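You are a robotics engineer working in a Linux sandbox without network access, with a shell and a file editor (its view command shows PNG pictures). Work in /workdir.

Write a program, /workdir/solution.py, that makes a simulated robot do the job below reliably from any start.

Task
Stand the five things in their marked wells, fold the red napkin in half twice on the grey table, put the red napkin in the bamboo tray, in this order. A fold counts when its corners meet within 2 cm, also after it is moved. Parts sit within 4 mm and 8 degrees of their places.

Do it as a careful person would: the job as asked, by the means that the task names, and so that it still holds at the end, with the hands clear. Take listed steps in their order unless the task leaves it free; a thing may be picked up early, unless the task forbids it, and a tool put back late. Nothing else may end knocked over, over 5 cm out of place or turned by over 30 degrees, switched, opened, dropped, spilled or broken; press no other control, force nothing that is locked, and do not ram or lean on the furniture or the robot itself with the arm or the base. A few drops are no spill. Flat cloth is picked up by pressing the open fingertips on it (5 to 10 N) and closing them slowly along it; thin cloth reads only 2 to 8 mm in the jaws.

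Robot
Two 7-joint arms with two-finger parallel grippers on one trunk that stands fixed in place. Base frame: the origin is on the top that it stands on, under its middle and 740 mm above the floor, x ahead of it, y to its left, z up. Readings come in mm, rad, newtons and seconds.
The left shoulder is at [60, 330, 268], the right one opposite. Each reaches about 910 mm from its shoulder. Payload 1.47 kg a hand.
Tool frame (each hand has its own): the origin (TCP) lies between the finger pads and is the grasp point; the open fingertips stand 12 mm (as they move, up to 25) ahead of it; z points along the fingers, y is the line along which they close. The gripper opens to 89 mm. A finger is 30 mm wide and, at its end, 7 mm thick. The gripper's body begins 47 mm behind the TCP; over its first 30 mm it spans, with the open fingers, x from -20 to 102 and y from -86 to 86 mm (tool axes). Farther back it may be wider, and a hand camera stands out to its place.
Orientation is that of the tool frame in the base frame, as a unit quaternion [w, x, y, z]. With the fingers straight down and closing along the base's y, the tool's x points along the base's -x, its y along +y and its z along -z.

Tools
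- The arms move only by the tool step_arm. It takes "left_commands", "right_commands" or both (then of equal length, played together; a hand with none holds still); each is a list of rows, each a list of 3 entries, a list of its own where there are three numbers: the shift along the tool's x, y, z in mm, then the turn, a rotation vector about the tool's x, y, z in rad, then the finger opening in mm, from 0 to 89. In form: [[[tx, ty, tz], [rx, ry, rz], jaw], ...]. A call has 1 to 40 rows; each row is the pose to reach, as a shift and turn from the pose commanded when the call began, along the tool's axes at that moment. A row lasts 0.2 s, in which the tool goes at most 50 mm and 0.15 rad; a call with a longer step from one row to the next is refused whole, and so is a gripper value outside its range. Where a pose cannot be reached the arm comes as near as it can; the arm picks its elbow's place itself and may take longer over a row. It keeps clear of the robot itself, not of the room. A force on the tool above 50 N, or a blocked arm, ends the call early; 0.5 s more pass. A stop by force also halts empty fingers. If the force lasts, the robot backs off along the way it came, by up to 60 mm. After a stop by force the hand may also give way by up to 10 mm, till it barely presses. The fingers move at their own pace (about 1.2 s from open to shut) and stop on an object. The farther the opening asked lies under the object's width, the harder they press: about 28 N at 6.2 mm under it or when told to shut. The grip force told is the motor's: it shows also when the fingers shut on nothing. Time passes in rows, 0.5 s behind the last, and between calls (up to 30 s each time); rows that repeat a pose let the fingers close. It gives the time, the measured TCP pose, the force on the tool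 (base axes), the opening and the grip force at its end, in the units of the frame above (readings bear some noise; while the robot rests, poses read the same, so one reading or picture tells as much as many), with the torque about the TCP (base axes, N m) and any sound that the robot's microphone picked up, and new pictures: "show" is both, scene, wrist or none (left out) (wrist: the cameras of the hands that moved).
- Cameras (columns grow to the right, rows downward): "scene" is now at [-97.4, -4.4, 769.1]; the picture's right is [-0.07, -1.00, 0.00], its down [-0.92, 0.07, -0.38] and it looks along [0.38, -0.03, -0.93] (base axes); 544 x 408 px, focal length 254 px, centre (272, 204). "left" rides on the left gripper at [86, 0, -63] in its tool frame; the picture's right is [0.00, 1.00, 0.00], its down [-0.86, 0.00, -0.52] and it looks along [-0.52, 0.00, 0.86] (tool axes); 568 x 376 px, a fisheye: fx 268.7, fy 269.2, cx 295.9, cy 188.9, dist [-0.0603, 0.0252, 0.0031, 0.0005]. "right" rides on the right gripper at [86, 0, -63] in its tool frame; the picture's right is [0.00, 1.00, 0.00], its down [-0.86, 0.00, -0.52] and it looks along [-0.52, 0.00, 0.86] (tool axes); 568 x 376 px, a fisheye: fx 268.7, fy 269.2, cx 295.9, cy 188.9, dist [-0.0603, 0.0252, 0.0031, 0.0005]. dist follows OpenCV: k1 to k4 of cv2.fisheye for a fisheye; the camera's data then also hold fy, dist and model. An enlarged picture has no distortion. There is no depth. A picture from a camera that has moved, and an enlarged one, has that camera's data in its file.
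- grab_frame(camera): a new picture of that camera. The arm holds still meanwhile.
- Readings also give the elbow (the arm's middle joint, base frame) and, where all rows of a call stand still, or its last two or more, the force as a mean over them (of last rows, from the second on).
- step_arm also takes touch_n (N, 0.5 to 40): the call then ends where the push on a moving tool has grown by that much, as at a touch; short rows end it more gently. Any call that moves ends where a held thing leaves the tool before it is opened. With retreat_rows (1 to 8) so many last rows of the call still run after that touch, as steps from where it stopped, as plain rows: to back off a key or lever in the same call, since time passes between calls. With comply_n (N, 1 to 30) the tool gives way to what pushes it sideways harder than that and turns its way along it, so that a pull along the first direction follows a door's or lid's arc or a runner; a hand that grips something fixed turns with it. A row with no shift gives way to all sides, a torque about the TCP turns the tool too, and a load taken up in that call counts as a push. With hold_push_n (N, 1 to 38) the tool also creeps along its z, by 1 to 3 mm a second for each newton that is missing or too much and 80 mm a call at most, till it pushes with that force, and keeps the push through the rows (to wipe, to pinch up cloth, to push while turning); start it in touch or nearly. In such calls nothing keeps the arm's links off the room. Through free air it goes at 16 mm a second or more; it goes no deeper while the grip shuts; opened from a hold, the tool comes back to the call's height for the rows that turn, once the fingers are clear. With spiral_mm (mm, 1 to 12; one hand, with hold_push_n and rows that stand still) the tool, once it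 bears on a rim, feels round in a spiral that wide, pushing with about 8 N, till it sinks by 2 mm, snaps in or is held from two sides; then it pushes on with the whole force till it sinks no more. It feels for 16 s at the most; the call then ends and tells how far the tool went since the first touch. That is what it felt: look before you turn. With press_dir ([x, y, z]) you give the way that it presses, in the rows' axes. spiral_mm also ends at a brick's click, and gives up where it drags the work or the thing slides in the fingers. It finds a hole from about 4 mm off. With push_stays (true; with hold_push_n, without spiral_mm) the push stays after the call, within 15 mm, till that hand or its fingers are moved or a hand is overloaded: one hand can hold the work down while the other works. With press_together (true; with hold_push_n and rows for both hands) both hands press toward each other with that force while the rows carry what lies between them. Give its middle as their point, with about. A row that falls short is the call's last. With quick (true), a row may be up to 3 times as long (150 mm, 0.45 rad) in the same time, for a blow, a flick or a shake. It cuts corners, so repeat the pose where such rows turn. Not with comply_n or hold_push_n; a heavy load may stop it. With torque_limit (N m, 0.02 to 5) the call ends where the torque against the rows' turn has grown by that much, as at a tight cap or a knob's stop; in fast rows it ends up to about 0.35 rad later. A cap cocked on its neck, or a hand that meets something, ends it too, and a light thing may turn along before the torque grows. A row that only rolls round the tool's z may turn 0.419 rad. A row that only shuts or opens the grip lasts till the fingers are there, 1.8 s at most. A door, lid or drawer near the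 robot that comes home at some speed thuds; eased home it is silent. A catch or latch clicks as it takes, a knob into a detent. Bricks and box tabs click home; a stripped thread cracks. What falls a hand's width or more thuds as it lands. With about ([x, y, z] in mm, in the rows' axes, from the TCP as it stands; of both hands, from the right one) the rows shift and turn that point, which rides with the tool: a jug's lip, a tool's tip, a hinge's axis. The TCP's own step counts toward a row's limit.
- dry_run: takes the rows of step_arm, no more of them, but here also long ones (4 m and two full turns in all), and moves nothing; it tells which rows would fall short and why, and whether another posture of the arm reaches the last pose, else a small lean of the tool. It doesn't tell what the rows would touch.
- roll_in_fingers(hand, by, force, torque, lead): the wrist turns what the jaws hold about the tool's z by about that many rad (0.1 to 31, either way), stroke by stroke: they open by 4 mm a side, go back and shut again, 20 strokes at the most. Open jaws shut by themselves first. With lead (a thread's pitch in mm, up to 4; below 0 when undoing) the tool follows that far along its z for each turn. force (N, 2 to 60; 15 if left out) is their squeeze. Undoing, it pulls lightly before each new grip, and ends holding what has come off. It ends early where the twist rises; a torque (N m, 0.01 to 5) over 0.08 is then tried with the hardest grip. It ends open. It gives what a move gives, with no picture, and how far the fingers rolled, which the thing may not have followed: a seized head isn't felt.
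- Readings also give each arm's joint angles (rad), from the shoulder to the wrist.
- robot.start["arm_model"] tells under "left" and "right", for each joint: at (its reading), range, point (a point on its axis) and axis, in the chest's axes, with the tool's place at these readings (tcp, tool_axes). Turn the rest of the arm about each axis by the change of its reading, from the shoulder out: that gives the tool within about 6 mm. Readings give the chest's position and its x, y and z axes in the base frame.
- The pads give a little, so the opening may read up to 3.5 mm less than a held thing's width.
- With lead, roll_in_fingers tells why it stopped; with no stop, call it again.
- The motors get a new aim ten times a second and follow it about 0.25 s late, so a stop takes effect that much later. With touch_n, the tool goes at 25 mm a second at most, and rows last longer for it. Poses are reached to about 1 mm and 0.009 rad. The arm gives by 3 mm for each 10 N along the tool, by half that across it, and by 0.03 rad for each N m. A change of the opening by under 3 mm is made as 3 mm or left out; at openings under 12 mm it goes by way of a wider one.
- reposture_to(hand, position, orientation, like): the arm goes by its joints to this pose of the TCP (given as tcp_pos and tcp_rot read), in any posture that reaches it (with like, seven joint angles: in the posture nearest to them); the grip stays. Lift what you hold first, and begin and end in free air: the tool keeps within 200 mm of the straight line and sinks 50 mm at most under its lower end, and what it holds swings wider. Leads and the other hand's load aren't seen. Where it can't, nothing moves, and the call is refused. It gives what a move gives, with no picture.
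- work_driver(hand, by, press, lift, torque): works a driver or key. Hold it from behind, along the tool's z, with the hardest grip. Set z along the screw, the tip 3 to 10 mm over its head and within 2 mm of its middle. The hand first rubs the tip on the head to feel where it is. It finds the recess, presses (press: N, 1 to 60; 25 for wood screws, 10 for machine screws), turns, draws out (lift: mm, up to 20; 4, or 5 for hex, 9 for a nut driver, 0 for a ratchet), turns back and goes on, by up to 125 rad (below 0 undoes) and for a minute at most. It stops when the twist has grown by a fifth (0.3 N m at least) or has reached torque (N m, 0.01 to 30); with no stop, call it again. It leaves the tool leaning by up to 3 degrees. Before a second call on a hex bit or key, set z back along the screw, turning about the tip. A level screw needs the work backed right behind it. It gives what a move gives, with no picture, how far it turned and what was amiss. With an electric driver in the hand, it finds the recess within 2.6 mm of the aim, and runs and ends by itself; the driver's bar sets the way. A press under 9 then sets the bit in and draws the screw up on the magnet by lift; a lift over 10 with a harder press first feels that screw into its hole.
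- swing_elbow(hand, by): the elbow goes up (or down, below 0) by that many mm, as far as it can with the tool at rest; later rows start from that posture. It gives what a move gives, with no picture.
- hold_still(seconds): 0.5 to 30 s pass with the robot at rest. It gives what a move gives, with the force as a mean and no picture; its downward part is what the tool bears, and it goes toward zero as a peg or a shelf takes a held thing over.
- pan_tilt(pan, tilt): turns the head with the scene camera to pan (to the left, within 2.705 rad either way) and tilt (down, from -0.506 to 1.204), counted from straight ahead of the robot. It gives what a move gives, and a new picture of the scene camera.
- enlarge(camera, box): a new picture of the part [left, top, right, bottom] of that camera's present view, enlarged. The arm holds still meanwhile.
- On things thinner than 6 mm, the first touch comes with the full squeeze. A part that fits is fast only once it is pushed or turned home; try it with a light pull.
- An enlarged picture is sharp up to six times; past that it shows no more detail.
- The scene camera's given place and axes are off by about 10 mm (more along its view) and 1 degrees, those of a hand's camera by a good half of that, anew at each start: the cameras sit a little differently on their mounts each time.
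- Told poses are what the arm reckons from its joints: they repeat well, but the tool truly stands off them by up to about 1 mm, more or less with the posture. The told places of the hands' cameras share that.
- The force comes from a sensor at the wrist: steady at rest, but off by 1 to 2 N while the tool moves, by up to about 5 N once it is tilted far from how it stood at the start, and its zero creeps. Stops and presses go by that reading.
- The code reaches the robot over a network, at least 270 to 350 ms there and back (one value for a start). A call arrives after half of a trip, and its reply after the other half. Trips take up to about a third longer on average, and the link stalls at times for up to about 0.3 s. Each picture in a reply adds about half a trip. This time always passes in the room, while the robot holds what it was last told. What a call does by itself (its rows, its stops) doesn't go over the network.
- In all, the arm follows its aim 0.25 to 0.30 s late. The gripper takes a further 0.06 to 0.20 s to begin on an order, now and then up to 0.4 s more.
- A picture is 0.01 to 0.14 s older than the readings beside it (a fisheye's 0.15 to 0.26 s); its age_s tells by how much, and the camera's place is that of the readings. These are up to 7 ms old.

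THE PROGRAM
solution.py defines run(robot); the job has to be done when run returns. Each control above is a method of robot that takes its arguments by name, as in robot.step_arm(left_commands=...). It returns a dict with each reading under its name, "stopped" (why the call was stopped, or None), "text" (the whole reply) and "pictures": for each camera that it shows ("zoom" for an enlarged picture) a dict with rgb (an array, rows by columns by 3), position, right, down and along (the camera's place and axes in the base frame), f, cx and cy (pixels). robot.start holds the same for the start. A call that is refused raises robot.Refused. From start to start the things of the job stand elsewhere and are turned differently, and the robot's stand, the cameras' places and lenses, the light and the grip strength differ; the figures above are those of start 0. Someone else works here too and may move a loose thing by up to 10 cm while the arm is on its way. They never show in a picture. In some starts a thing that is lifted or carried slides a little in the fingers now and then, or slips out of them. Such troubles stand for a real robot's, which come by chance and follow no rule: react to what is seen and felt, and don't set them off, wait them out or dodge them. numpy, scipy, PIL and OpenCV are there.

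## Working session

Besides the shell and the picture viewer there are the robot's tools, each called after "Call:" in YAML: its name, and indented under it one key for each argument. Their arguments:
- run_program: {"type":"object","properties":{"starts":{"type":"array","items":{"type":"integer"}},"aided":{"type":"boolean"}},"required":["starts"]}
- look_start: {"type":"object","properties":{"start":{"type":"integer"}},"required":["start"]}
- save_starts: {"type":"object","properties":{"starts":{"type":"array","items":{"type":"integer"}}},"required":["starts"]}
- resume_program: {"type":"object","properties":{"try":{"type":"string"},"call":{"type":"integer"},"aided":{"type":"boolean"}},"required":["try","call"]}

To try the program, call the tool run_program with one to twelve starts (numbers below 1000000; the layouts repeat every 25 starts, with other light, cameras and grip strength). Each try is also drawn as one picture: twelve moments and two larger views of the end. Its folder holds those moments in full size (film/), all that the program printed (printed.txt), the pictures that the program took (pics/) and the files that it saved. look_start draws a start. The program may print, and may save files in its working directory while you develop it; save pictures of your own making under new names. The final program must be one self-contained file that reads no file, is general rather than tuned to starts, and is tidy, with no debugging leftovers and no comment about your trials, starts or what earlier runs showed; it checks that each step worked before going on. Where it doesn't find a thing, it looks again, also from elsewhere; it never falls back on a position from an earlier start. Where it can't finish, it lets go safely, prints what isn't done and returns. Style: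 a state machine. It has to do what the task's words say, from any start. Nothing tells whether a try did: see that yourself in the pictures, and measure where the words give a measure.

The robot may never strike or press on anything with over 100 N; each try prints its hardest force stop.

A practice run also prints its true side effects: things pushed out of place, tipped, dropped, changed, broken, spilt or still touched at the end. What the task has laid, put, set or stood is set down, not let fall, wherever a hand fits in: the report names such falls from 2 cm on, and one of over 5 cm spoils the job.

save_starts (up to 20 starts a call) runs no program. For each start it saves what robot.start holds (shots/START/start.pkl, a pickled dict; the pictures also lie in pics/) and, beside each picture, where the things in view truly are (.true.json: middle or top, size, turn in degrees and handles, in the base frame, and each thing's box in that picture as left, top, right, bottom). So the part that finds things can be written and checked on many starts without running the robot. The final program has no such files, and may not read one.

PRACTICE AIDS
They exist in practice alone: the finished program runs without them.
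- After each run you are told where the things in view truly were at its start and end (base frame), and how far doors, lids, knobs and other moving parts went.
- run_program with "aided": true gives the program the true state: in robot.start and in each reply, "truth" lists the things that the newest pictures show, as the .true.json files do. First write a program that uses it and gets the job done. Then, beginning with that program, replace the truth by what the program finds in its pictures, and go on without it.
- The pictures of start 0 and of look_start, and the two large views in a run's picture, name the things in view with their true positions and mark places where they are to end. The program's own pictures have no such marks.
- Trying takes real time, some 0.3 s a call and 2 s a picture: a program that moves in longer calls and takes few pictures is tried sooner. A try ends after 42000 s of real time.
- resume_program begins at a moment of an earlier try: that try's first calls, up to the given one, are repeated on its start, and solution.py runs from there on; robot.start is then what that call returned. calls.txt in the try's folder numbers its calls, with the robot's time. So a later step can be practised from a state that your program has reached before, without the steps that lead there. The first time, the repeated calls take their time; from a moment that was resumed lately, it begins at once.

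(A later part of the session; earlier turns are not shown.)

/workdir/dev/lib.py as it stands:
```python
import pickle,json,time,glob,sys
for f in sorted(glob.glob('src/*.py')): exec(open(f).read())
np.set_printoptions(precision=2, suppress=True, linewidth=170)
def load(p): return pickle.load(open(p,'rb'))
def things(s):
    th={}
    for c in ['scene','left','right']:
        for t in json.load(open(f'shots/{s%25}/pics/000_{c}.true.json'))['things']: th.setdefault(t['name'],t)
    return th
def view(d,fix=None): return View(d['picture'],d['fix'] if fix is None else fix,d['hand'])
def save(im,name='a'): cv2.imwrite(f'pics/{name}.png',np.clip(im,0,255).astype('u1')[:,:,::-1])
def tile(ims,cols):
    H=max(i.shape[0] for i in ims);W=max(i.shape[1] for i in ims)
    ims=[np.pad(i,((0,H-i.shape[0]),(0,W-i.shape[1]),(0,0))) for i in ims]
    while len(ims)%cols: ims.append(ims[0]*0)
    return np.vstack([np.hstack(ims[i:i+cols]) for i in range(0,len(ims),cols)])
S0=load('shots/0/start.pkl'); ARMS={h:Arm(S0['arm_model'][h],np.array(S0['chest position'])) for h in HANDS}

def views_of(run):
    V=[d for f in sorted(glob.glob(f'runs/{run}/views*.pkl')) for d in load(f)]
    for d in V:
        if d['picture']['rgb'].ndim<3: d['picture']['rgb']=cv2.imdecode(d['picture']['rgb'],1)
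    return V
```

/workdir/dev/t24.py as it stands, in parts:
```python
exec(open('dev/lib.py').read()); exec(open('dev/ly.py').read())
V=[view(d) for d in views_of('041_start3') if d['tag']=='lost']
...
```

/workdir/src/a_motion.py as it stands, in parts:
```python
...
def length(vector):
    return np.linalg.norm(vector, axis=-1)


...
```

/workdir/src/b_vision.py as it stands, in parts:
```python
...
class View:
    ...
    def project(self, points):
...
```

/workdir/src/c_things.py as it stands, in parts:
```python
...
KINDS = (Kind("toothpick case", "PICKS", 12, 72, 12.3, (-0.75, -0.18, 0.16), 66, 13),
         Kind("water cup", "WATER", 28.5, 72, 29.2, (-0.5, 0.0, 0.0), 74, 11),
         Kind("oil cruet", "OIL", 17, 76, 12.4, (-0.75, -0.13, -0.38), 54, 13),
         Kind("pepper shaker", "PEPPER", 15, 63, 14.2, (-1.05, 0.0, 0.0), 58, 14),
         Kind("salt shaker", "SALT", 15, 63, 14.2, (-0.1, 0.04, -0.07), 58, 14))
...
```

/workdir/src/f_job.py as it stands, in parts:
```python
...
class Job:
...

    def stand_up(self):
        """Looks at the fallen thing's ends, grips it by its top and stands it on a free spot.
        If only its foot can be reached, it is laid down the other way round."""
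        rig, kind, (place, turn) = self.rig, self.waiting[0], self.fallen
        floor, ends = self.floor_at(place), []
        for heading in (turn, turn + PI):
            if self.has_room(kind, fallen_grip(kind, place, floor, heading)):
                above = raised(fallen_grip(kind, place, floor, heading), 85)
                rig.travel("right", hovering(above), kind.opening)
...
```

Call:
run_program:
  starts: [25,26,27,28,29,30,31,32,33,34]
  aided: true

```text
start 25: the program ran to its end; ended at 143 s after 83 calls; force stops 0; side effects: none; picture: runs/056_start25/film.png
truly, at the start (base frame, mm): salt shaker middle [89.0, -233.0, 32.0], turned -155.0 degrees; pepper shaker middle [356.0, -372.0, 32.0], turned -31.0 degrees; oil cruet middle [430.0, -299.0, 38.0], turned -31.0 degrees; toothpick case middle [225.0, -190.0, 36.0], turned 85.0 degrees; water cup middle [337.0, -213.0, 36.0], turned -119.0 degrees; red napkin middle [321.0, -45.0, 18.0], its own corners [[302.0, -93.0, 1.0], [224.0, -34.0, 17.0], [289.0, 75.0, 1.0], [430.0, -140.0, 3.0]], 32% lying open; grey table top [153.0, -15.0, 0.0], turned -90.0 degrees; taste tray top [341.0, 270.0, 5.0], turned 90.0 degrees
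truly, at the end (base frame, mm): salt shaker middle [89.0, -233.0, 32.0], turned -155.0 degrees; pepper shaker middle [356.0, -372.0, 32.0], turned -31.0 degrees; oil cruet middle [447.0, -298.0, 17.0], turned -90.0 degrees; toothpick case middle [226.0, -187.0, 12.0], turned 50.0 degrees; water cup middle [337.0, -213.0, 36.0], turned -119.0 degrees; red napkin middle [321.0, -45.0, 18.0], its own corners [[302.0, -93.0, 1.0], [224.0, -34.0, 17.0], [289.0, 75.0, 1.0], [430.0, -140.0, 3.0]], 32% lying open; grey table top [153.0, -15.0, 0.0], turned -90.0 degrees; taste tray top [341.0, 270.0, 5.0], turned 90.0 degrees; red mailer left wall top middle [345.0, 657.0, 2.0], turned to 0.0 degrees (shut 90.0, open 0.0); red mailer left inner wall middle [345.0, 624.0, 2.0], turned to 0.0 degrees (shut 90.0, open 0.0); red mailer left outer wall middle [345.0, 691.0, 2.0], turned to -0.0 degrees (shut 90.0, open 0.0); red mailer left front ear middle [426.0, 702.0, 2.0], turned to -0.0 degrees (shut 90.0, open 0.0); sea salt tin middle [301.0, 525.0, 9.0], turned 176.0 degrees; red mailer middle [345.0, 810.0, 2.0], turned 90.0 degrees; red mailer front wall middle [427.0, 810.0, 2.0], turned to 0.0 degrees (shut 90.0, open 0.0); hand grip middle [285.0, -560.0, 6.0], turned 90.0 degrees
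truly, parts that move: red mailer left inner wall turns from 90 (shut) to 0 (open) degrees: 0 at the start, 0 to 0 on the way, 0 at the end; red mailer left wall top turns from 90 (shut) to 0 (open) degrees: 0 at the start, 0 to 0 on the way, 0 at the end; red mailer left outer wall turns from 90 (shut) to 0 (open) degrees: -0 at the start, -0 to -0 on the way, -0 at the end; red mailer left front ear turns from 90 (shut) to 0 (open) degrees: -0 at the start, -0 to -0 on the way, -0 at the end; red mailer front wall turns from 90 (shut) to 0 (open) degrees: 0 at the start, 0 to 0 on the way, 0 at the end; red mailer left lid wing turns from 90 (shut) to 0 (open) degrees: 0 at the start, 0 to 0 on the way, 0 at the end; red mailer left back ear turns from 90 (shut) to 0 (open) degrees: 0 at the start, 0 to 0 on the way, 0 at the end

start 26: the program ran to its end; ended at 162 s after 86 calls; force stops 0; side effects: none; picture: runs/056_start26/film.png
truly, at the start (base frame, mm): salt shaker middle [380.0, -248.0, 32.0], turned -126.0 degrees; pepper shaker middle [379.0, -371.0, 32.0], turned 136.0 degrees; oil cruet middle [308.0, -409.0, 38.0], turned -138.0 degrees; toothpick case middle [303.0, -322.0, 36.0], turned -84.0 degrees; water cup middle [202.0, -228.0, 36.0], turned -104.0 degrees; red napkin middle [281.0, -71.0, 18.0], its own corners [[257.0, -121.0, 1.0], [161.0, -75.0, 22.0], [219.0, 52.0, 1.0], [417.0, -102.0, 1.0]], 37% lying open; grey table top [153.0, -15.0, 0.0], turned -90.0 degrees; taste tray top [341.0, 270.0, 5.0], turned 90.0 degrees; hand grip middle [285.0, -560.0, 6.0], turned 90.0 degrees; seed catcher middle [285.0, -655.0, 10.0], turned 90.0 degrees; cap nut middle [195.0, -555.0, 9.0], turned -90.0 degrees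; juice cup middle [285.0, -745.0, 20.0], turned 90.0 degrees; crossbar middle [205.0, -685.0, 9.0], turned 90.0 degrees; bamboo tray middle [301.0, 270.0, 10.0], turned 90.0 degrees; star nut middle [148.0, -675.0, 9.0], turned -90.0 degrees; press spindle middle [85.0, -650.0, 49.0], turned 90.0 degrees
truly, at the end (base frame, mm): salt shaker middle [380.0, -248.0, 32.0], turned -126.0 degrees; pepper shaker middle [440.0, -341.0, 32.0], turned 83.0 degrees; oil cruet middle [308.0, -409.0, 38.0], turned -138.0 degrees; toothpick case middle [303.0, -322.0, 36.0], turned -84.0 degrees; water cup middle [202.0, -227.0, 36.0], turned -104.0 degrees; red napkin middle [281.0, -71.0, 18.0], its own corners [[257.0, -121.0, 1.0], [161.0, -75.0, 22.0], [219.0, 52.0, 1.0], [417.0, -102.0, 1.0]], 37% lying open; grey table top [153.0, -15.0, 0.0], turned -90.0 degrees; taste tray top [341.0, 270.0, 5.0], turned 90.0 degrees; red mailer left inner wall middle [345.0, 624.0, 2.0], turned to 0.0 degrees (shut 90.0, open 0.0); red mailer left wall top middle [345.0, 657.0, 2.0], turned to 0.0 degrees (shut 90.0, open 0.0); red mailer left outer wall middle [345.0, 691.0, 2.0], turned to -0.0 degrees (shut 90.0, open 0.0); red mailer left front ear middle [426.0, 702.0, 2.0], turned to -0.0 degrees (shut 90.0, open 0.0); sea salt tin middle [301.0, 525.0, 9.0], turned 176.0 degrees; red mailer left back ear middle [263.0, 702.0, 2.0], turned to 0.0 degrees (shut 90.0, open 0.0); red mailer middle [345.0, 810.0, 2.0], turned 90.0 degrees; red mailer front wall middle [427.0, 810.0, 2.0], turned to 0.0 degrees (shut 90.0, open 0.0)
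truly, parts that move: red mailer left inner wall turns from 90 (shut) to 0 (open) degrees: 0 at the start, 0 to 0 on the way, 0 at the end; red mailer left wall top turns from 90 (shut) to 0 (open) degrees: 0 at the start, 0 to 0 on the way, 0 at the end; red mailer left outer wall turns from 90 (shut) to 0 (open) degrees: -0 at the start, -0 to -0 on the way, -0 at the end; red mailer left front ear turns from 90 (shut) to 0 (open) degrees: -0 at the start, -0 to -0 on the way, -0 at the end; red mailer left back ear turns from 90 (shut) to 0 (open) degrees: 0 at the start, 0 to 0 on the way, 0 at the end; red mailer front wall turns from 90 (shut) to 0 (open) degrees: 0 at the start, 0 to 0 on the way, 0 at the end

start 27: the program ran to its end; ended at 163 s after 88 calls; force stops 0; side effects: none; picture: runs/056_start27/film.png
truly, at the start (base frame, mm): salt shaker middle [345.0, -422.0, 32.0], turned -141.0 degrees; pepper shaker middle [369.0, -235.0, 32.0], turned -122.0 degrees; oil cruet middle [199.0, -296.0, 38.0], turned 159.0 degrees; toothpick case middle [265.0, -324.0, 36.0], turned 90.0 degrees; water cup middle [337.0, -334.0, 36.0], turned 65.0 degrees; red napkin middle [306.0, -74.0, 18.0], its own corners [[309.0, -138.0, 1.0], [192.0, -49.0, 37.0], [224.0, 13.0, 1.0], [421.0, -91.0, 1.0]], 32% lying open; grey table top [153.0, -15.0, 0.0], turned -90.0 degrees; taste tray top [340.0, 270.0, 5.0], turned 90.0 degrees; hand grip middle [286.0, -560.0, 6.0], turned 90.0 degrees; bamboo tray middle [300.0, 270.0, 10.0], turned 90.0 degrees; cap nut middle [195.0, -555.0, 9.0], turned -90.0 degrees; seed catcher middle [285.0, -655.0, 10.0], turned 90.0 degrees
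truly, at the end (base frame, mm): salt shaker middle [446.0, -373.0, 15.0], turned 150.0 degrees; pepper shaker middle [369.0, -235.0, 32.0], turned -122.0 degrees; oil cruet middle [199.0, -296.0, 38.0], turned 159.0 degrees; toothpick case middle [265.0, -324.0, 36.0], turned 90.0 degrees; water cup middle [337.0, -334.0, 36.0], turned 65.0 degrees; red napkin middle [306.0, -74.0, 18.0], its own corners [[309.0, -138.0, 1.0], [192.0, -49.0, 37.0], [224.0, 13.0, 1.0], [421.0, -91.0, 1.0]], 32% lying open; grey table top [153.0, -15.0, 0.0], turned -90.0 degrees; taste tray top [340.0, 270.0, 5.0], turned 90.0 degrees; red mailer left inner wall middle [344.0, 624.0, 2.0], turned to 0.0 degrees (shut 90.0, open 0.0); red mailer left wall top middle [344.0, 657.0, 2.0], turned to 0.0 degrees (shut 90.0, open 0.0); red mailer left outer wall middle [344.0, 691.0, 2.0], turned to -0.0 degrees (shut 90.0, open 0.0); red mailer left front ear middle [426.0, 702.0, 2.0], turned to -0.0 degrees (shut 90.0, open 0.0); sea salt tin middle [300.0, 525.0, 9.0], turned 176.0 degrees; red mailer left back ear middle [263.0, 702.0, 2.0], turned to 0.0 degrees (shut 90.0, open 0.0); red mailer middle [344.0, 810.0, 2.0], turned 90.0 degrees; red mailer front wall middle [427.0, 810.0, 2.0], turned to 0.0 degrees (shut 90.0, open 0.0)
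truly, parts that move: red mailer left inner wall turns from 90 (shut) to 0 (open) degrees: 0 at the start, 0 to 0 on the way, 0 at the end; red mailer left wall top turns from 90 (shut) to 0 (open) degrees: 0 at the start, 0 to 0 on the way, 0 at the end; red mailer left outer wall turns from 90 (shut) to 0 (open) degrees: -0 at the start, -0 to -0 on the way, -0 at the end; red mailer left front ear turns from 90 (shut) to 0 (open) degrees: -0 at the start, -0 to -0 on the way, -0 at the end; red mailer left back ear turns from 90 (shut) to 0 (open) degrees: 0 at the start, 0 to 0 on the way, 0 at the end; red mailer front wall turns from 90 (shut) to 0 (open) degrees: 0 at the start, 0 to 0 on the way, 0 at the end

start 28: the program ran to its end; ended at 162 s after 90 calls; force stops 0; side effects: none; picture: runs/056_start28/film.png
truly, at the start (base frame, mm): salt shaker middle [305.0, -242.0, 32.0], turned -105.0 degrees; pepper shaker middle [420.0, -136.0, 32.0], turned -98.0 degrees; oil cruet middle [434.0, -238.0, 38.0], turned -70.0 degrees; toothpick case middle [164.0, -179.0, 36.0], turned 111.0 degrees; water cup middle [248.0, -344.0, 36.0], turned -140.0 degrees; red napkin middle [308.0, -49.0, 18.0], its own corners [[294.0, -97.0, 1.0], [199.0, -58.0, 10.0], [226.0, 35.0, 1.0], [438.0, -57.0, 1.0]], 32% lying open; grey table top [154.0, 35.0, 0.0], turned -90.0 degrees; taste tray top [341.0, 320.0, 5.0], turned 90.0 degrees; hand grip middle [285.0, -510.0, 6.0], turned 90.0 degrees; bamboo tray middle [301.0, 320.0, 10.0], turned 90.0 degrees; seed catcher middle [285.0, -605.0, 10.0], turned 90.0 degrees; cap nut middle [195.0, -505.0, 9.0], turned -90.0 degrees
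truly, at the end (base frame, mm): salt shaker middle [305.0, -242.0, 32.0], turned -105.0 degrees; pepper shaker middle [400.0, -340.0, 32.0], turned 176.0 degrees; oil cruet middle [434.0, -238.0, 38.0], turned -70.0 degrees; toothpick case middle [164.0, -179.0, 36.0], turned 111.0 degrees; water cup middle [248.0, -344.0, 36.0], turned -140.0 degrees; red napkin middle [308.0, -49.0, 18.0], its own corners [[294.0, -97.0, 1.0], [199.0, -58.0, 10.0], [226.0, 35.0, 1.0], [438.0, -57.0, 1.0]], 32% lying open; grey table top [154.0, 35.0, 0.0], turned -90.0 degrees; taste tray top [341.0, 320.0, 5.0], turned 90.0 degrees; red mailer left inner wall middle [345.0, 674.0, 2.0], turned to 0.0 degrees (shut 90.0, open 0.0); sea salt tin middle [301.0, 575.0, 9.0], turned 176.0 degrees; red mailer left wall top middle [345.0, 707.0, 2.0], turned to 0.0 degrees (shut 90.0, open 0.0); red mailer left outer wall middle [345.0, 741.0, 2.0], turned to -0.0 degrees (shut 90.0, open 0.0); red mailer left front ear middle [426.0, 752.0, 2.0], turned to -0.0 degrees (shut 90.0, open 0.0); red mailer left back ear middle [263.0, 752.0, 2.0], turned to 0.0 degrees (shut 90.0, open 0.0); red mailer left lid wing middle [180.0, 761.0, 2.0], turned to 0.0 degrees (shut 90.0, open 0.0); red mailer middle [345.0, 860.0, 2.0], turned 90.0 degrees
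truly, parts that move: red mailer left inner wall turns from 90 (shut) to 0 (open) degrees: 0 at the start, 0 to 0 on the way, 0 at the end; red mailer left wall top turns from 90 (shut) to 0 (open) degrees: 0 at the start, 0 to 0 on the way, 0 at the end; red mailer left outer wall turns from 90 (shut) to 0 (open) degrees: -0 at the start, -0 to -0 on the way, -0 at the end; red mailer left front ear turns from 90 (shut) to 0 (open) degrees: -0 at the start, -0 to -0 on the way, -0 at the end; red mailer front wall turns from 90 (shut) to 0 (open) degrees: 0 at the start, 0 to 0 on the way, 0 at the end; red mailer left back ear turns from 90 (shut) to 0 (open) degrees: 0 at the start, 0 to 0 on the way, 0 at the end; red mailer left lid wing turns from 90 (shut) to 0 (open) degrees: 0 at the start, 0 to 0 on the way, 0 at the end

start 29: the program ran to its end; ended at 86 s after 49 calls; force stops 0; side effects: none; picture: runs/056_start29/film.png
truly, at the start (base frame, mm): salt shaker middle [196.0, -393.0, 32.0], turned -167.0 degrees; pepper shaker middle [302.0, -407.0, 32.0], turned 54.0 degrees; oil cruet middle [305.0, -344.0, 38.0], turned 80.0 degrees; toothpick case middle [472.0, -392.0, 36.0], turned -77.0 degrees; water cup middle [267.0, -251.0, 36.0], turned -92.0 degrees; red napkin middle [316.0, -94.0, 19.0], its own corners [[304.0, -132.0, 1.0], [221.0, -126.0, 17.0], [270.0, 28.0, 1.0], [414.0, -113.0, 1.0]], 33% lying open; grey table top [153.0, -15.0, 0.0], turned -90.0 degrees; taste tray top [341.0, 270.0, 5.0], turned 90.0 degrees; spacer tube middle [85.0, -705.0, 53.0], turned 90.0 degrees; spacer tube middle [85.0, -755.0, 53.0], turned 90.0 degrees; press spindle middle [85.0, -650.0, 49.0], turned 90.0 degrees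; star nut middle [148.0, -750.0, 9.0], turned -90.0 degrees; star nut middle [148.0, -675.0, 9.0], turned -90.0 degrees; peg holder middle [85.0, -655.0, 15.0], turned 90.0 degrees; washer middle [85.0, -597.0, 17.0], turned 90.0 degrees; crossbar middle [205.0, -685.0, 9.0], turned 90.0 degrees
truly, at the end (base frame, mm): salt shaker middle [195.0, -393.0, 32.0], turned -172.0 degrees; pepper shaker middle [302.0, -407.0, 32.0], turned 54.0 degrees; oil cruet middle [305.0, -344.0, 38.0], turned 80.0 degrees; toothpick case middle [472.0, -392.0, 36.0], turned -77.0 degrees; water cup middle [268.0, -250.0, 36.0], turned -93.0 degrees; red napkin middle [316.0, -94.0, 19.0], its own corners [[304.0, -132.0, 1.0], [221.0, -126.0, 17.0], [270.0, 28.0, 1.0], [414.0, -113.0, 1.0]], 33% lying open; grey table top [153.0, -15.0, 0.0], turned -90.0 degrees; taste tray top [341.0, 270.0, 5.0], turned 90.0 degrees; red mailer left inner wall middle [345.0, 624.0, 2.0], turned to 0.0 degrees (shut 90.0, open 0.0); red mailer left wall top middle [345.0, 657.0, 2.0], turned to 0.0 degrees (shut 90.0, open 0.0); red mailer left outer wall middle [345.0, 691.0, 2.0], turned to -0.0 degrees (shut 90.0, open 0.0); red mailer left front ear middle [426.0, 702.0, 2.0], turned to -0.0 degrees (shut 90.0, open 0.0); sea salt tin middle [301.0, 525.0, 9.0], turned 176.0 degrees; red mailer left back ear middle [263.0, 702.0, 2.0], turned to 0.0 degrees (shut 90.0, open 0.0); red mailer middle [345.0, 810.0, 2.0], turned 90.0 degrees; red mailer front wall middle [427.0, 810.0, 2.0], turned to 0.0 degrees (shut 90.0, open 0.0)
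truly, parts that move: red mailer left inner wall turns from 90 (shut) to 0 (open) degrees: 0 at the start, 0 to 0 on the way, 0 at the end; red mailer left lid wing turns from 90 (shut) to 0 (open) degrees: 0 at the start, 0 to 0 on the way, 0 at the end; red mailer back wall turns from 90 (shut) to 0 (open) degrees: -0 at the start, -0 to -0 on the way, -0 at the end; red mailer lid turns from 90 (shut) to 0 (open) degrees: -0 at the start, -0 to -0 on the way, -0 at the end; red mailer right outer wall turns from 90 (shut) to 0 (open) degrees: -0 at the start, -0 to -0 on the way, -0 at the end; red mailer left wall top turns from 90 (shut) to 0 (open) degrees: 0 at the start, 0 to 0 on the way, 0 at the end; red mailer left outer wall turns from 90 (shut) to 0 (open) degrees: -0 at the start, -0 to -0 on the way, -0 at the end; red mailer left front ear turns from 90 (shut) to 0 (open) degrees: -0 at the start, -0 to -0 on the way, -0 at the end

start 30: the program ran to its end; ended at 191 s after 109 calls; force stops 0; side effects: none; picture: runs/056_start30/film.png
truly, at the start (base frame, mm): salt shaker middle [387.0, -272.0, 32.0], turned 15.0 degrees; pepper shaker middle [179.0, -304.0, 32.0], turned 64.0 degrees; oil cruet middle [314.0, -231.0, 38.0], turned -174.0 degrees; toothpick case middle [444.0, -383.0, 36.0], turned 26.0 degrees; water cup middle [285.0, -350.0, 36.0], turned -155.0 degrees; red napkin middle [239.0, -18.0, 18.0], its own corners [[216.0, -39.0, 1.0], [161.0, 62.0, 30.0], [245.0, 92.0, 1.0], [302.0, -74.0, 1.0]], 28% lying open; grey table top [154.0, 35.0, 0.0], turned -90.0 degrees; taste tray top [341.0, 320.0, 5.0], turned 90.0 degrees; bamboo tray middle [301.0, 320.0, 10.0], turned 90.0 degrees; hand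 grip middle [285.0, -510.0, 6.0], turned 90.0 degrees; cap nut middle [195.0, -505.0, 9.0], turned -90.0 degrees; seed catcher middle [285.0, -605.0, 10.0], turned 90.0 degrees
truly, at the end (base frame, mm): salt shaker middle [387.0, -272.0, 32.0], turned 15.0 degrees; pepper shaker middle [179.0, -304.0, 32.0], turned 64.0 degrees; oil cruet middle [303.0, -226.0, 17.0], turned -119.0 degrees; toothpick case middle [400.0, -380.0, 36.0], turned 176.0 degrees; water cup middle [285.0, -350.0, 36.0], turned -155.0 degrees; red napkin middle [239.0, -18.0, 18.0], its own corners [[216.0, -39.0, 1.0], [161.0, 62.0, 30.0], [245.0, 92.0, 1.0], [302.0, -74.0, 1.0]], 28% lying open; grey table top [154.0, 35.0, 0.0], turned -90.0 degrees; taste tray top [341.0, 320.0, 5.0], turned 90.0 degrees; red mailer left inner wall middle [345.0, 674.0, 2.0], turned to 0.0 degrees (shut 90.0, open 0.0); sea salt tin middle [301.0, 575.0, 9.0], turned 176.0 degrees; red mailer left wall top middle [345.0, 707.0, 2.0], turned to 0.0 degrees (shut 90.0, open 0.0); red mailer left outer wall middle [345.0, 741.0, 2.0], turned to -0.0 degrees (shut 90.0, open 0.0); red mailer left front ear middle [426.0, 752.0, 2.0], turned to -0.0 degrees (shut 90.0, open 0.0); red mailer left back ear middle [263.0, 752.0, 2.0], turned to 0.0 degrees (shut 90.0, open 0.0); red mailer left lid wing middle [180.0, 761.0, 2.0], turned to 0.0 degrees (shut 90.0, open 0.0); red mailer middle [345.0, 860.0, 2.0], turned 90.0 degrees
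truly, parts that move: red mailer left inner wall turns from 90 (shut) to 0 (open) degrees: 0 at the start, 0 to 0 on the way, 0 at the end; red mailer left wall top turns from 90 (shut) to 0 (open) degrees: 0 at the start, 0 to 0 on the way, 0 at the end; red mailer left outer wall turns from 90 (shut) to 0 (open) degrees: -0 at the start, -0 to -0 on the way, -0 at the end; red mailer left front ear turns from 90 (shut) to 0 (open) degrees: -0 at the start, -0 to -0 on the way, -0 at the end; red mailer left lid wing turns from 90 (shut) to 0 (open) degrees: 0 at the start, 0 to 0 on the way, 0 at the end; red mailer front wall turns from 90 (shut) to 0 (open) degrees: 0 at the start, 0 to 0 on the way, 0 at the end; red mailer lid turns from 90 (shut) to 0 (open) degrees: -0 at the start, -0 to -0 on the way, -0 at the end; red mailer left back ear turns from 90 (shut) to 0 (open) degrees: 0 at the start, 0 to 0 on the way, 0 at the end

start 31: the program ran to its end; ended at 86 s after 47 calls; force stops 0; side effects: none; picture: runs/056_start31/film.png
truly, at the start (base frame, mm): salt shaker middle [256.0, -214.0, 32.0], turned -48.0 degrees; pepper shaker middle [241.0, -385.0, 32.0], turned 180.0 degrees; oil cruet middle [483.0, -285.0, 38.0], turned -176.0 degrees; toothpick case middle [355.0, -371.0, 36.0], turned 91.0 degrees; water cup middle [357.0, -280.0, 36.0], turned -101.0 degrees; red napkin middle [279.0, -53.0, 17.0], its own corners [[253.0, -73.0, 1.0], [168.0, -18.0, 22.0], [263.0, 68.0, 1.0], [386.0, -140.0, 1.0]], 35% lying open; grey table top [153.0, -15.0, 0.0], turned -90.0 degrees; taste tray top [341.0, 270.0, 5.0], turned 90.0 degrees; hand grip middle [285.0, -560.0, 6.0], turned 90.0 degrees; cap nut middle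 [195.0, -555.0, 9.0], turned -90.0 degrees; seed catcher middle [285.0, -655.0, 10.0], turned 90.0 degrees; bamboo tray middle [301.0, 270.0, 10.0], turned 90.0 degrees
truly, at the end (base frame, mm): salt shaker middle [256.0, -214.0, 32.0], turned -48.0 degrees; pepper shaker middle [243.0, -371.0, 15.0], turned 166.0 degrees; oil cruet middle [483.0, -285.0, 38.0], turned -176.0 degrees; toothpick case middle [355.0, -371.0, 36.0], turned 91.0 degrees; water cup middle [407.0, -257.0, 36.0], turned -100.0 degrees; red napkin middle [279.0, -53.0, 17.0], its own corners [[253.0, -73.0, 1.0], [168.0, -18.0, 22.0], [263.0, 68.0, 1.0], [386.0, -140.0, 1.0]], 35% lying open; grey table top [153.0, -15.0, 0.0], turned -90.0 degrees; taste tray top [341.0, 270.0, 5.0], turned 90.0 degrees; cap nut middle [195.0, -555.0, 9.0], turned -90.0 degrees; hand grip middle [285.0, -560.0, 6.0], turned 90.0 degrees; washer middle [85.0, -551.0, 17.0], turned 90.0 degrees; red mailer left inner wall middle [345.0, 624.0, 2.0], turned to 0.0 degrees (shut 90.0, open 0.0); red mailer left wall top middle [345.0, 657.0, 2.0], turned to 0.0 degrees (shut 90.0, open 0.0); washer middle [85.0, -597.0, 17.0], turned 90.0 degrees; red mailer left outer wall middle [345.0, 691.0, 2.0], turned to -0.0 degrees (shut 90.0, open 0.0); red mailer left front ear middle [426.0, 702.0, 2.0], turned to -0.0 degrees (shut 90.0, open 0.0)
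truly, parts that move: red mailer left inner wall turns from 90 (shut) to 0 (open) degrees: 0 at the start, 0 to 0 on the way, 0 at the end; red mailer left lid wing turns from 90 (shut) to 0 (open) degrees: 0 at the start, 0 to 0 on the way, 0 at the end; red mailer back wall turns from 90 (shut) to 0 (open) degrees: -0 at the start, -0 to -0 on the way, -0 at the end; red mailer lid turns from 90 (shut) to 0 (open) degrees: -0 at the start, -0 to -0 on the way, -0 at the end; red mailer right outer wall turns from 90 (shut) to 0 (open) degrees: -0 at the start, -0 to -0 on the way, -0 at the end; red mailer left wall top turns from 90 (shut) to 0 (open) degrees: 0 at the start, 0 to 0 on the way, 0 at the end; red mailer left outer wall turns from 90 (shut) to 0 (open) degrees: -0 at the start, -0 to -0 on the way, -0 at the end; red mailer left front ear turns from 90 (shut) to 0 (open) degrees: -0 at the start, -0 to -0 on the way, -0 at the end

start 32: the program ran to its end; ended at 222 s after 122 calls; force stops 0; side effects: none; picture: runs/056_start32/film.png
truly, at the start (base frame, mm): salt shaker middle [355.0, -298.0, 32.0], turned 17.0 degrees; pepper shaker middle [384.0, -381.0, 32.0], turned 168.0 degrees; oil cruet middle [393.0, -236.0, 38.0], turned 55.0 degrees; toothpick case middle [455.0, -361.0, 36.0], turned 88.0 degrees; water cup middle [139.0, -132.0, 36.0], turned 132.0 degrees; red napkin middle [291.0, -56.0, 18.0], its own corners [[255.0, -86.0, 1.0], [198.0, 1.0, 20.0], [290.0, 53.0, 1.0], [357.0, -121.0, 1.0]], 31% lying open; grey table top [153.0, -15.0, 0.0], turned -90.0 degrees; taste tray top [341.0, 270.0, 5.0], turned 90.0 degrees; bamboo tray middle [301.0, 270.0, 10.0], turned 90.0 degrees
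truly, at the end (base frame, mm): salt shaker middle [280.0, -300.0, 32.0], turned -161.0 degrees; pepper shaker middle [384.0, -381.0, 32.0], turned 168.0 degrees; oil cruet middle [443.0, -220.0, 17.0], turned -90.0 degrees; toothpick case middle [455.0, -361.0, 36.0], turned 88.0 degrees; water cup middle [139.0, -132.0, 36.0], turned 132.0 degrees; red napkin middle [291.0, -56.0, 18.0], its own corners [[255.0, -86.0, 1.0], [198.0, 1.0, 20.0], [290.0, 53.0, 1.0], [357.0, -121.0, 1.0]], 31% lying open; grey table top [153.0, -15.0, 0.0], turned -90.0 degrees; taste tray top [341.0, 270.0, 5.0], turned 90.0 degrees; red mailer left inner wall middle [345.0, 624.0, 2.0], turned to 0.0 degrees (shut 90.0, open 0.0); red mailer left wall top middle [345.0, 657.0, 2.0], turned to 0.0 degrees (shut 90.0, open 0.0); red mailer left outer wall middle [345.0, 691.0, 2.0], turned to -0.0 degrees (shut 90.0, open 0.0); red mailer left front ear middle [426.0, 702.0, 2.0], turned to -0.0 degrees (shut 90.0, open 0.0); sea salt tin middle [301.0, 525.0, 9.0], turned 176.0 degrees; red mailer middle [345.0, 810.0, 2.0], turned 90.0 degrees; red mailer front wall middle [427.0, 810.0, 2.0], turned to 0.0 degrees (shut 90.0, open 0.0); hand grip middle [285.0, -560.0, 6.0], turned 90.0 degrees
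truly, parts that move: red mailer left inner wall turns from 90 (shut) to 0 (open) degrees: 0 at the start, 0 to 0 on the way, 0 at the end; red mailer left wall top turns from 90 (shut) to 0 (open) degrees: 0 at the start, 0 to 0 on the way, 0 at the end; red mailer left outer wall turns from 90 (shut) to 0 (open) degrees: -0 at the start, -0 to -0 on the way, -0 at the end; red mailer left front ear turns from 90 (shut) to 0 (open) degrees: -0 at the start, -0 to -0 on the way, -0 at the end; red mailer front wall turns from 90 (shut) to 0 (open) degrees: 0 at the start, 0 to 0 on the way, 0 at the end; red mailer left lid wing turns from 90 (shut) to 0 (open) degrees: 0 at the start, 0 to 0 on the way, 0 at the end; red mailer lid turns from 90 (shut) to 0 (open) degrees: -0 at the start, -0 to -0 on the way, -0 at the end; red mailer left back ear turns from 90 (shut) to 0 (open) degrees: 0 at the start, 0 to 0 on the way, 0 at the end

start 33: the program ran to its end; ended at 148 s after 79 calls; force stops 0; side effects: none; picture: runs/056_start33/film.png
truly, at the start (base frame, mm): salt shaker middle [255.0, -314.0, 32.0], turned -114.0 degrees; pepper shaker middle [393.0, -235.0, 32.0], turned 30.0 degrees; oil cruet middle [312.0, -353.0, 38.0], turned 17.0 degrees; toothpick case middle [306.0, -231.0, 36.0], turned 55.0 degrees; water cup middle [155.0, -264.0, 36.0], turned 50.0 degrees; red napkin middle [236.0, -56.0, 18.0], its own corners [[212.0, -80.0, 1.0], [140.0, -20.0, 19.0], [221.0, 57.0, 1.0], [342.0, -143.0, 1.0]], 31% lying open; grey table top [153.0, -15.0, 0.0], turned -90.0 degrees; taste tray top [341.0, 270.0, 5.0], turned 90.0 degrees; hand grip middle [285.0, -560.0, 6.0], turned 90.0 degrees; seed catcher middle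 [285.0, -655.0, 10.0], turned 90.0 degrees; cap nut middle [195.0, -555.0, 9.0], turned -90.0 degrees; juice cup middle [285.0, -745.0, 20.0], turned 90.0 degrees; crossbar middle [205.0, -685.0, 9.0], turned 90.0 degrees
truly, at the end (base frame, mm): salt shaker middle [255.0, -314.0, 32.0], turned -114.0 degrees; pepper shaker middle [399.0, -300.0, 32.0], turned 101.0 degrees; oil cruet middle [312.0, -353.0, 38.0], turned 17.0 degrees; toothpick case middle [306.0, -231.0, 36.0], turned 55.0 degrees; water cup middle [155.0, -264.0, 36.0], turned 50.0 degrees; red napkin middle [236.0, -56.0, 18.0], its own corners [[212.0, -80.0, 1.0], [140.0, -20.0, 19.0], [221.0, 57.0, 1.0], [342.0, -143.0, 1.0]], 31% lying open; grey table top [153.0, -15.0, 0.0], turned -90.0 degrees; taste tray top [341.0, 270.0, 5.0], turned 90.0 degrees; red mailer left inner wall middle [345.0, 624.0, 2.0], turned to 0.0 degrees (shut 90.0, open 0.0); red mailer left wall top middle [345.0, 657.0, 2.0], turned to 0.0 degrees (shut 90.0, open 0.0); red mailer left outer wall middle [345.0, 691.0, 2.0], turned to -0.0 degrees (shut 90.0, open 0.0); red mailer left front ear middle [426.0, 702.0, 2.0], turned to -0.0 degrees (shut 90.0, open 0.0); sea salt tin middle [301.0, 525.0, 9.0], turned 176.0 degrees; red mailer middle [345.0, 810.0, 2.0], turned 90.0 degrees; red mailer front wall middle [427.0, 810.0, 2.0], turned to 0.0 degrees (shut 90.0, open 0.0); hand grip middle [285.0, -560.0, 6.0], turned 90.0 degrees
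truly, parts that move: red mailer left back ear turns from 90 (shut) to 0 (open) degrees: 0 at the start, 0 to 0 on the way, 0 at the end; red mailer front wall turns from 90 (shut) to 0 (open) degrees: 0 at the start, 0 to 0 on the way, 0 at the end; red mailer left lid wing turns from 90 (shut) to 0 (open) degrees: 0 at the start, 0 to 0 on the way, 0 at the end; red mailer back wall turns from 90 (shut) to 0 (open) degrees: -0 at the start, -0 to -0 on the way, -0 at the end; red mailer lid turns from 90 (shut) to 0 (open) degrees: -0 at the start, -0 to -0 on the way, -0 at the end; red mailer right front ear turns from 90 (shut) to 0 (open) degrees: -0 at the start, -0 to -0 on the way, -0 at the end; red mailer left inner wall turns from 90 (shut) to 0 (open) degrees: 0 at the start, 0 to 0 on the way, 0 at the end; red mailer left wall top turns from 90 (shut) to 0 (open) degrees: 0 at the start, 0 to 0 on the way, 0 at the end

start 34: the program ran to its end; ended at 149 s after 75 calls; force stops 0; side effects: none; picture: runs/056_start34/film.png
truly, at the start (base frame, mm): salt shaker middle [361.0, -404.0, 32.0], turned 144.0 degrees; pepper shaker middle [326.0, -347.0, 32.0], turned -86.0 degrees; oil cruet middle [206.0, -293.0, 38.0], turned 124.0 degrees; toothpick case middle [432.0, -283.0, 36.0], turned 7.0 degrees; water cup middle [387.0, -212.0, 36.0], turned 179.0 degrees; red napkin middle [278.0, -18.0, 17.0], its own corners [[245.0, -89.0, 5.0], [171.0, -16.0, 19.0], [210.0, 87.0, 1.0], [431.0, -29.0, 1.0]], 36% lying open; grey table top [154.0, -15.0, 0.0], turned -90.0 degrees; taste tray top [340.0, 270.0, 5.0], turned 90.0 degrees; hand grip middle [286.0, -560.0, 6.0], turned 90.0 degrees; bamboo tray middle [300.0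, 270.0, 10.0], turned 90.0 degrees; cap nut middle [196.0, -555.0, 9.0], turned -90.0 degrees; seed catcher middle [285.0, -655.0, 10.0], turned 90.0 degrees
truly, at the end (base frame, mm): salt shaker middle [271.0, -213.0, 15.0], turned -120.0 degrees; pepper shaker middle [326.0, -347.0, 32.0], turned -86.0 degrees; oil cruet middle [206.0, -293.0, 38.0], turned 124.0 degrees; toothpick case middle [432.0, -283.0, 36.0], turned 7.0 degrees; water cup middle [387.0, -212.0, 36.0], turned 179.0 degrees; red napkin middle [278.0, -18.0, 17.0], its own corners [[245.0, -89.0, 5.0], [171.0, -16.0, 19.0], [210.0, 87.0, 1.0], [431.0, -29.0, 1.0]], 36% lying open; grey table top [154.0, -15.0, 0.0], turned -90.0 degrees; taste tray top [340.0, 270.0, 5.0], turned 90.0 degrees; red mailer left inner wall middle [344.0, 624.0, 2.0], turned to 0.0 degrees (shut 90.0, open 0.0); red mailer left wall top middle [344.0, 657.0, 2.0], turned to 0.0 degrees (shut 90.0, open 0.0); red mailer left outer wall middle [344.0, 691.0, 2.0], turned to -0.0 degrees (shut 90.0, open 0.0); red mailer left front ear middle [426.0, 702.0, 2.0], turned to -0.0 degrees (shut 90.0, open 0.0); sea salt tin middle [301.0, 525.0, 9.0], turned 176.0 degrees; red mailer middle [344.0, 810.0, 2.0], turned 90.0 degrees; red mailer front wall middle [427.0, 810.0, 2.0], turned to 0.0 degrees (shut 90.0, open 0.0); red mailer left lid wing middle [180.0, 711.0, 2.0], turned to 0.0 degrees (shut 90.0, open 0.0)
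truly, parts that move: red mailer left inner wall turns from 90 (shut) to 0 (open) degrees: 0 at the start, 0 to 0 on the way, 0 at the end; red mailer left front ear turns from 90 (shut) to 0 (open) degrees: -0 at the start, -0 to -0 on the way, -0 at the end; red mailer left lid wing turns from 90 (shut) to 0 (open) degrees: 0 at the start, 0 to 0 on the way, 0 at the end; red mailer back wall turns from 90 (shut) to 0 (open) degrees: -0 at the start, -0 to -0 on the way, -0 at the end; red mailer lid turns from 90 (shut) to 0 (open) degrees: -0 at the start, -0 to -0 on the way, -0 at the end; red mailer right outer wall turns from 90 (shut) to 0 (open) degrees: -0 at the start, -0 to -0 on the way, -0 at the end; red mailer left wall top turns from 90 (shut) to 0 (open) degrees: 0 at the start, 0 to 0 on the way, 0 at the end; red mailer left outer wall turns from 90 (shut) to 0 (open) degrees: -0 at the start, -0 to -0 on the way, -0 at the end
```

```bash
cd /workdir; for d in runs/056_*; do echo "== $d"; grep -E 'FALLEN|AFTER|   end|Trouble|Traceback|Error|other' $d/log.txt | sed -E "s/'name': '[a-z ]*', //; s/'size': \[[^]]*\], //; s/np.float(32|64)//g; s/([0-9]\.[0-9]{2})[0-9]+/\1/g; s/'//g" | cut -c1-150; done
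```

```text
== runs/056_start25
Trouble an elbow would meet the wall
FALLEN OIL 0.18 [ 430. -304.] 2.09 {centre: [426.0, -298.0, 17.0], yaw: 28.0, tilt: 90, foot_top_z: [-6.0, 40.0]}
   end OIL 0.14 [ 430. -304.] ((0.07), (5.23))
Trouble a hand fell short of its goal
== runs/056_start26
Trouble an elbow would meet the wall
FALLEN PEPPER 0.27 [ 386. -372.] 1.88 {centre: [384.0, -362.0, 15.0], yaw: -163.0, tilt: 90, foot_top_z: [-6.0, 36.0]}
   end PEPPER 0.22 [ 386. -372.] ((0.34), (5.02))
AFTER {centre: [440.0, -341.0, 32.0], yaw: 83.0, tilt: 180, foot_top_z: [0.0, 63.0]}
== runs/056_start27
other toothpick case
Trouble an elbow would meet the wall
FALLEN SALT 0.2 [ 358. -418.] 1.25 {centre: [357.0, -409.0, 15.0], yaw: 157.0, tilt: 90, foot_top_z: [-5.0, 35.0]}
   end SALT 0.14 [ 356. -418.] ((0.10), (4.31))
AFTER {centre: [446.0, -373.0, 15.0], yaw: 150.0, tilt: 90, foot_top_z: [-3.0, 33.0]}
== runs/056_start28
FALLEN PEPPER 0.26 [ 412. -136.] 0.0 {centre: [411.0, -135.0, 15.0], yaw: -96.0, tilt: 90, foot_top_z: [-1.0, 31.0]}
   end PEPPER 0.25 [ 412. -136.] ((0.04), (-0.08))
   end PEPPER 0.25 [ 412. -136.] ((0.41), (3.05))
AFTER {centre: [400.0, -340.0, 32.0], yaw: 176.0, tilt: 0, foot_top_z: [0.0, 63.0]}
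Trouble an elbow would meet the wall
== runs/056_start29
Trouble stopped in row 3 (right hand): the arm was blocked (forearm on something outside); the commanded pose is now the measured one
Trouble an elbow would meet the wall
== runs/056_start30
FALLEN PICKS 0.17 [ 452. -390.] 1.46 {centre: [448.0, -380.0, 12.0], yaw: -10.0, tilt: 90, foot_top_z: [-5.0, 29.0]}
   end PICKS 0.15 [ 460. -374.] ((0.21), (1.72))
   end PICKS 0.14 [ 446. -378.] ((0.34), (4.34))
AFTER {centre: [400.0, -380.0, 36.0], yaw: 176.0, tilt: 180, foot_top_z: [0.0, 72.0]}
FALLEN OIL 0.17 [ 306. -230.] 2.72 {centre: [303.0, -226.0, 17.0], yaw: -119.0, tilt: 90, foot_top_z: [-5.0, 39.0]}
Trouble there is no way to grip the fallen oil cruet
== runs/056_start31
Trouble the water cup is not where it was seen
Trouble an elbow would meet the wall
== runs/056_start32
FALLEN OIL 0.21 [ 386. -244.] 2.93 {centre: [383.0, -241.0, 17.0], yaw: 73.0, tilt: 90, foot_top_z: [-6.0, 40.0]}
   end OIL 0.19 [ 386. -244.] ((0.04), (5.98))
AFTER {centre: [443.0, -220.0, 17.0], yaw: -90.0, tilt: 90, foot_top_z: [-7.0, 40.0]}
FALLEN SALT 0.28 [ 358. -294.] 1.67 {centre: [356.0, -286.0, 15.0], yaw: 11.0, tilt: 90, foot_top_z: [-4.0, 34.0]}
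   end SALT 0.26 [ 358. -296.] ((0.22), (1.76))
Traceback (most recent call last):
== runs/056_start33
FALLEN PEPPER 0.31 [ 392. -222.] 1.88 {centre: [391.0, -219.0, 15.0], yaw: 15.0, tilt: 90, foot_top_z: [-2.0, 32.0]}
   end PEPPER 0.24 [ 392. -222.] ((0.44), (1.88))
   end PEPPER 0.25 [ 392. -222.] ((0.06), (5.02))
Traceback (most recent call last):
== runs/056_start34
FALLEN SALT 0.34 [ 380. -408.] 1.04 {centre: [380.0, -396.0, 15.0], yaw: 155.0, tilt: 90, foot_top_z: [-4.0, 34.0]}
   end SALT 0.23 [ 380. -406.] ((0.08), (4.18))
Traceback (most recent call last):
```

```bash
cd /workdir && tail -4 runs/056_start32/log.txt | cut -c1-200; grep -A2 'blocked' runs/056_start29/calls.log | cut -c1-200 | head -3; grep '^ *>' runs/056_start25/calls.log | cut -c1-220 | tail -3; cat > dev/t25.py <<'EOF'
exec(open('dev/lib.py').read())
ims=[]
for s in range(25,35):
    for d in views_of(f'056_start{s}'):
        if d['tag']!='stand_up': continue
        v=view(d); hand=d['hand'][0]
        ts=[t for t in d['truth'] if t.get('tilt',0)>45 and t['name'] in [k.name for k in KINDS]]
        if not ts: continue
        t=min(ts,key=lambda t:length(np.array(t['centre'][:2])-hand[:2])); x,y=np.clip(v.project(np.array(t['centre'])).astype(int),60,(508,316))
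        im=cv2.resize(255*(v.rgb[y-60:y+60,x-60:x+60]/255)**0.7,None,fx=2,fy=2); cv2.putText(im,f"{s} {t['name'][:6]}",(2,12),0,0.45,(255,255,0),1); ims.append(im)
save(tile(ims,7))
EOF
python3 dev/t25.py
```

```text
           ~~~~~~~~~~~~^^
Refused: row 1 steps farther than a row can; nothing moved
39 step_arm {'right_commands': 9} real 273 t=70.2 |r [189.6, -405.2, 89.7] F[0.3, 3.4, -2.1] gap 29.6 gf 27.4 stopped in row 3 (right hand): the arm was blocked (forearm on something outside); the com
      > the right forearm leant on something, up to 35 N
      > hardest press of base, trunk or arm so far: 32 N
      > stopped in row 7 (right hand): the force on the tool changed by as much as was asked; the commanded pose now lies on the row's line, as far along as the tool got
      > right hand out of reach, approached as far as the arm can: row 1 (row 1: the arm can't take that pose from this posture; short by 9.0 mm and 0.0 rad)
```

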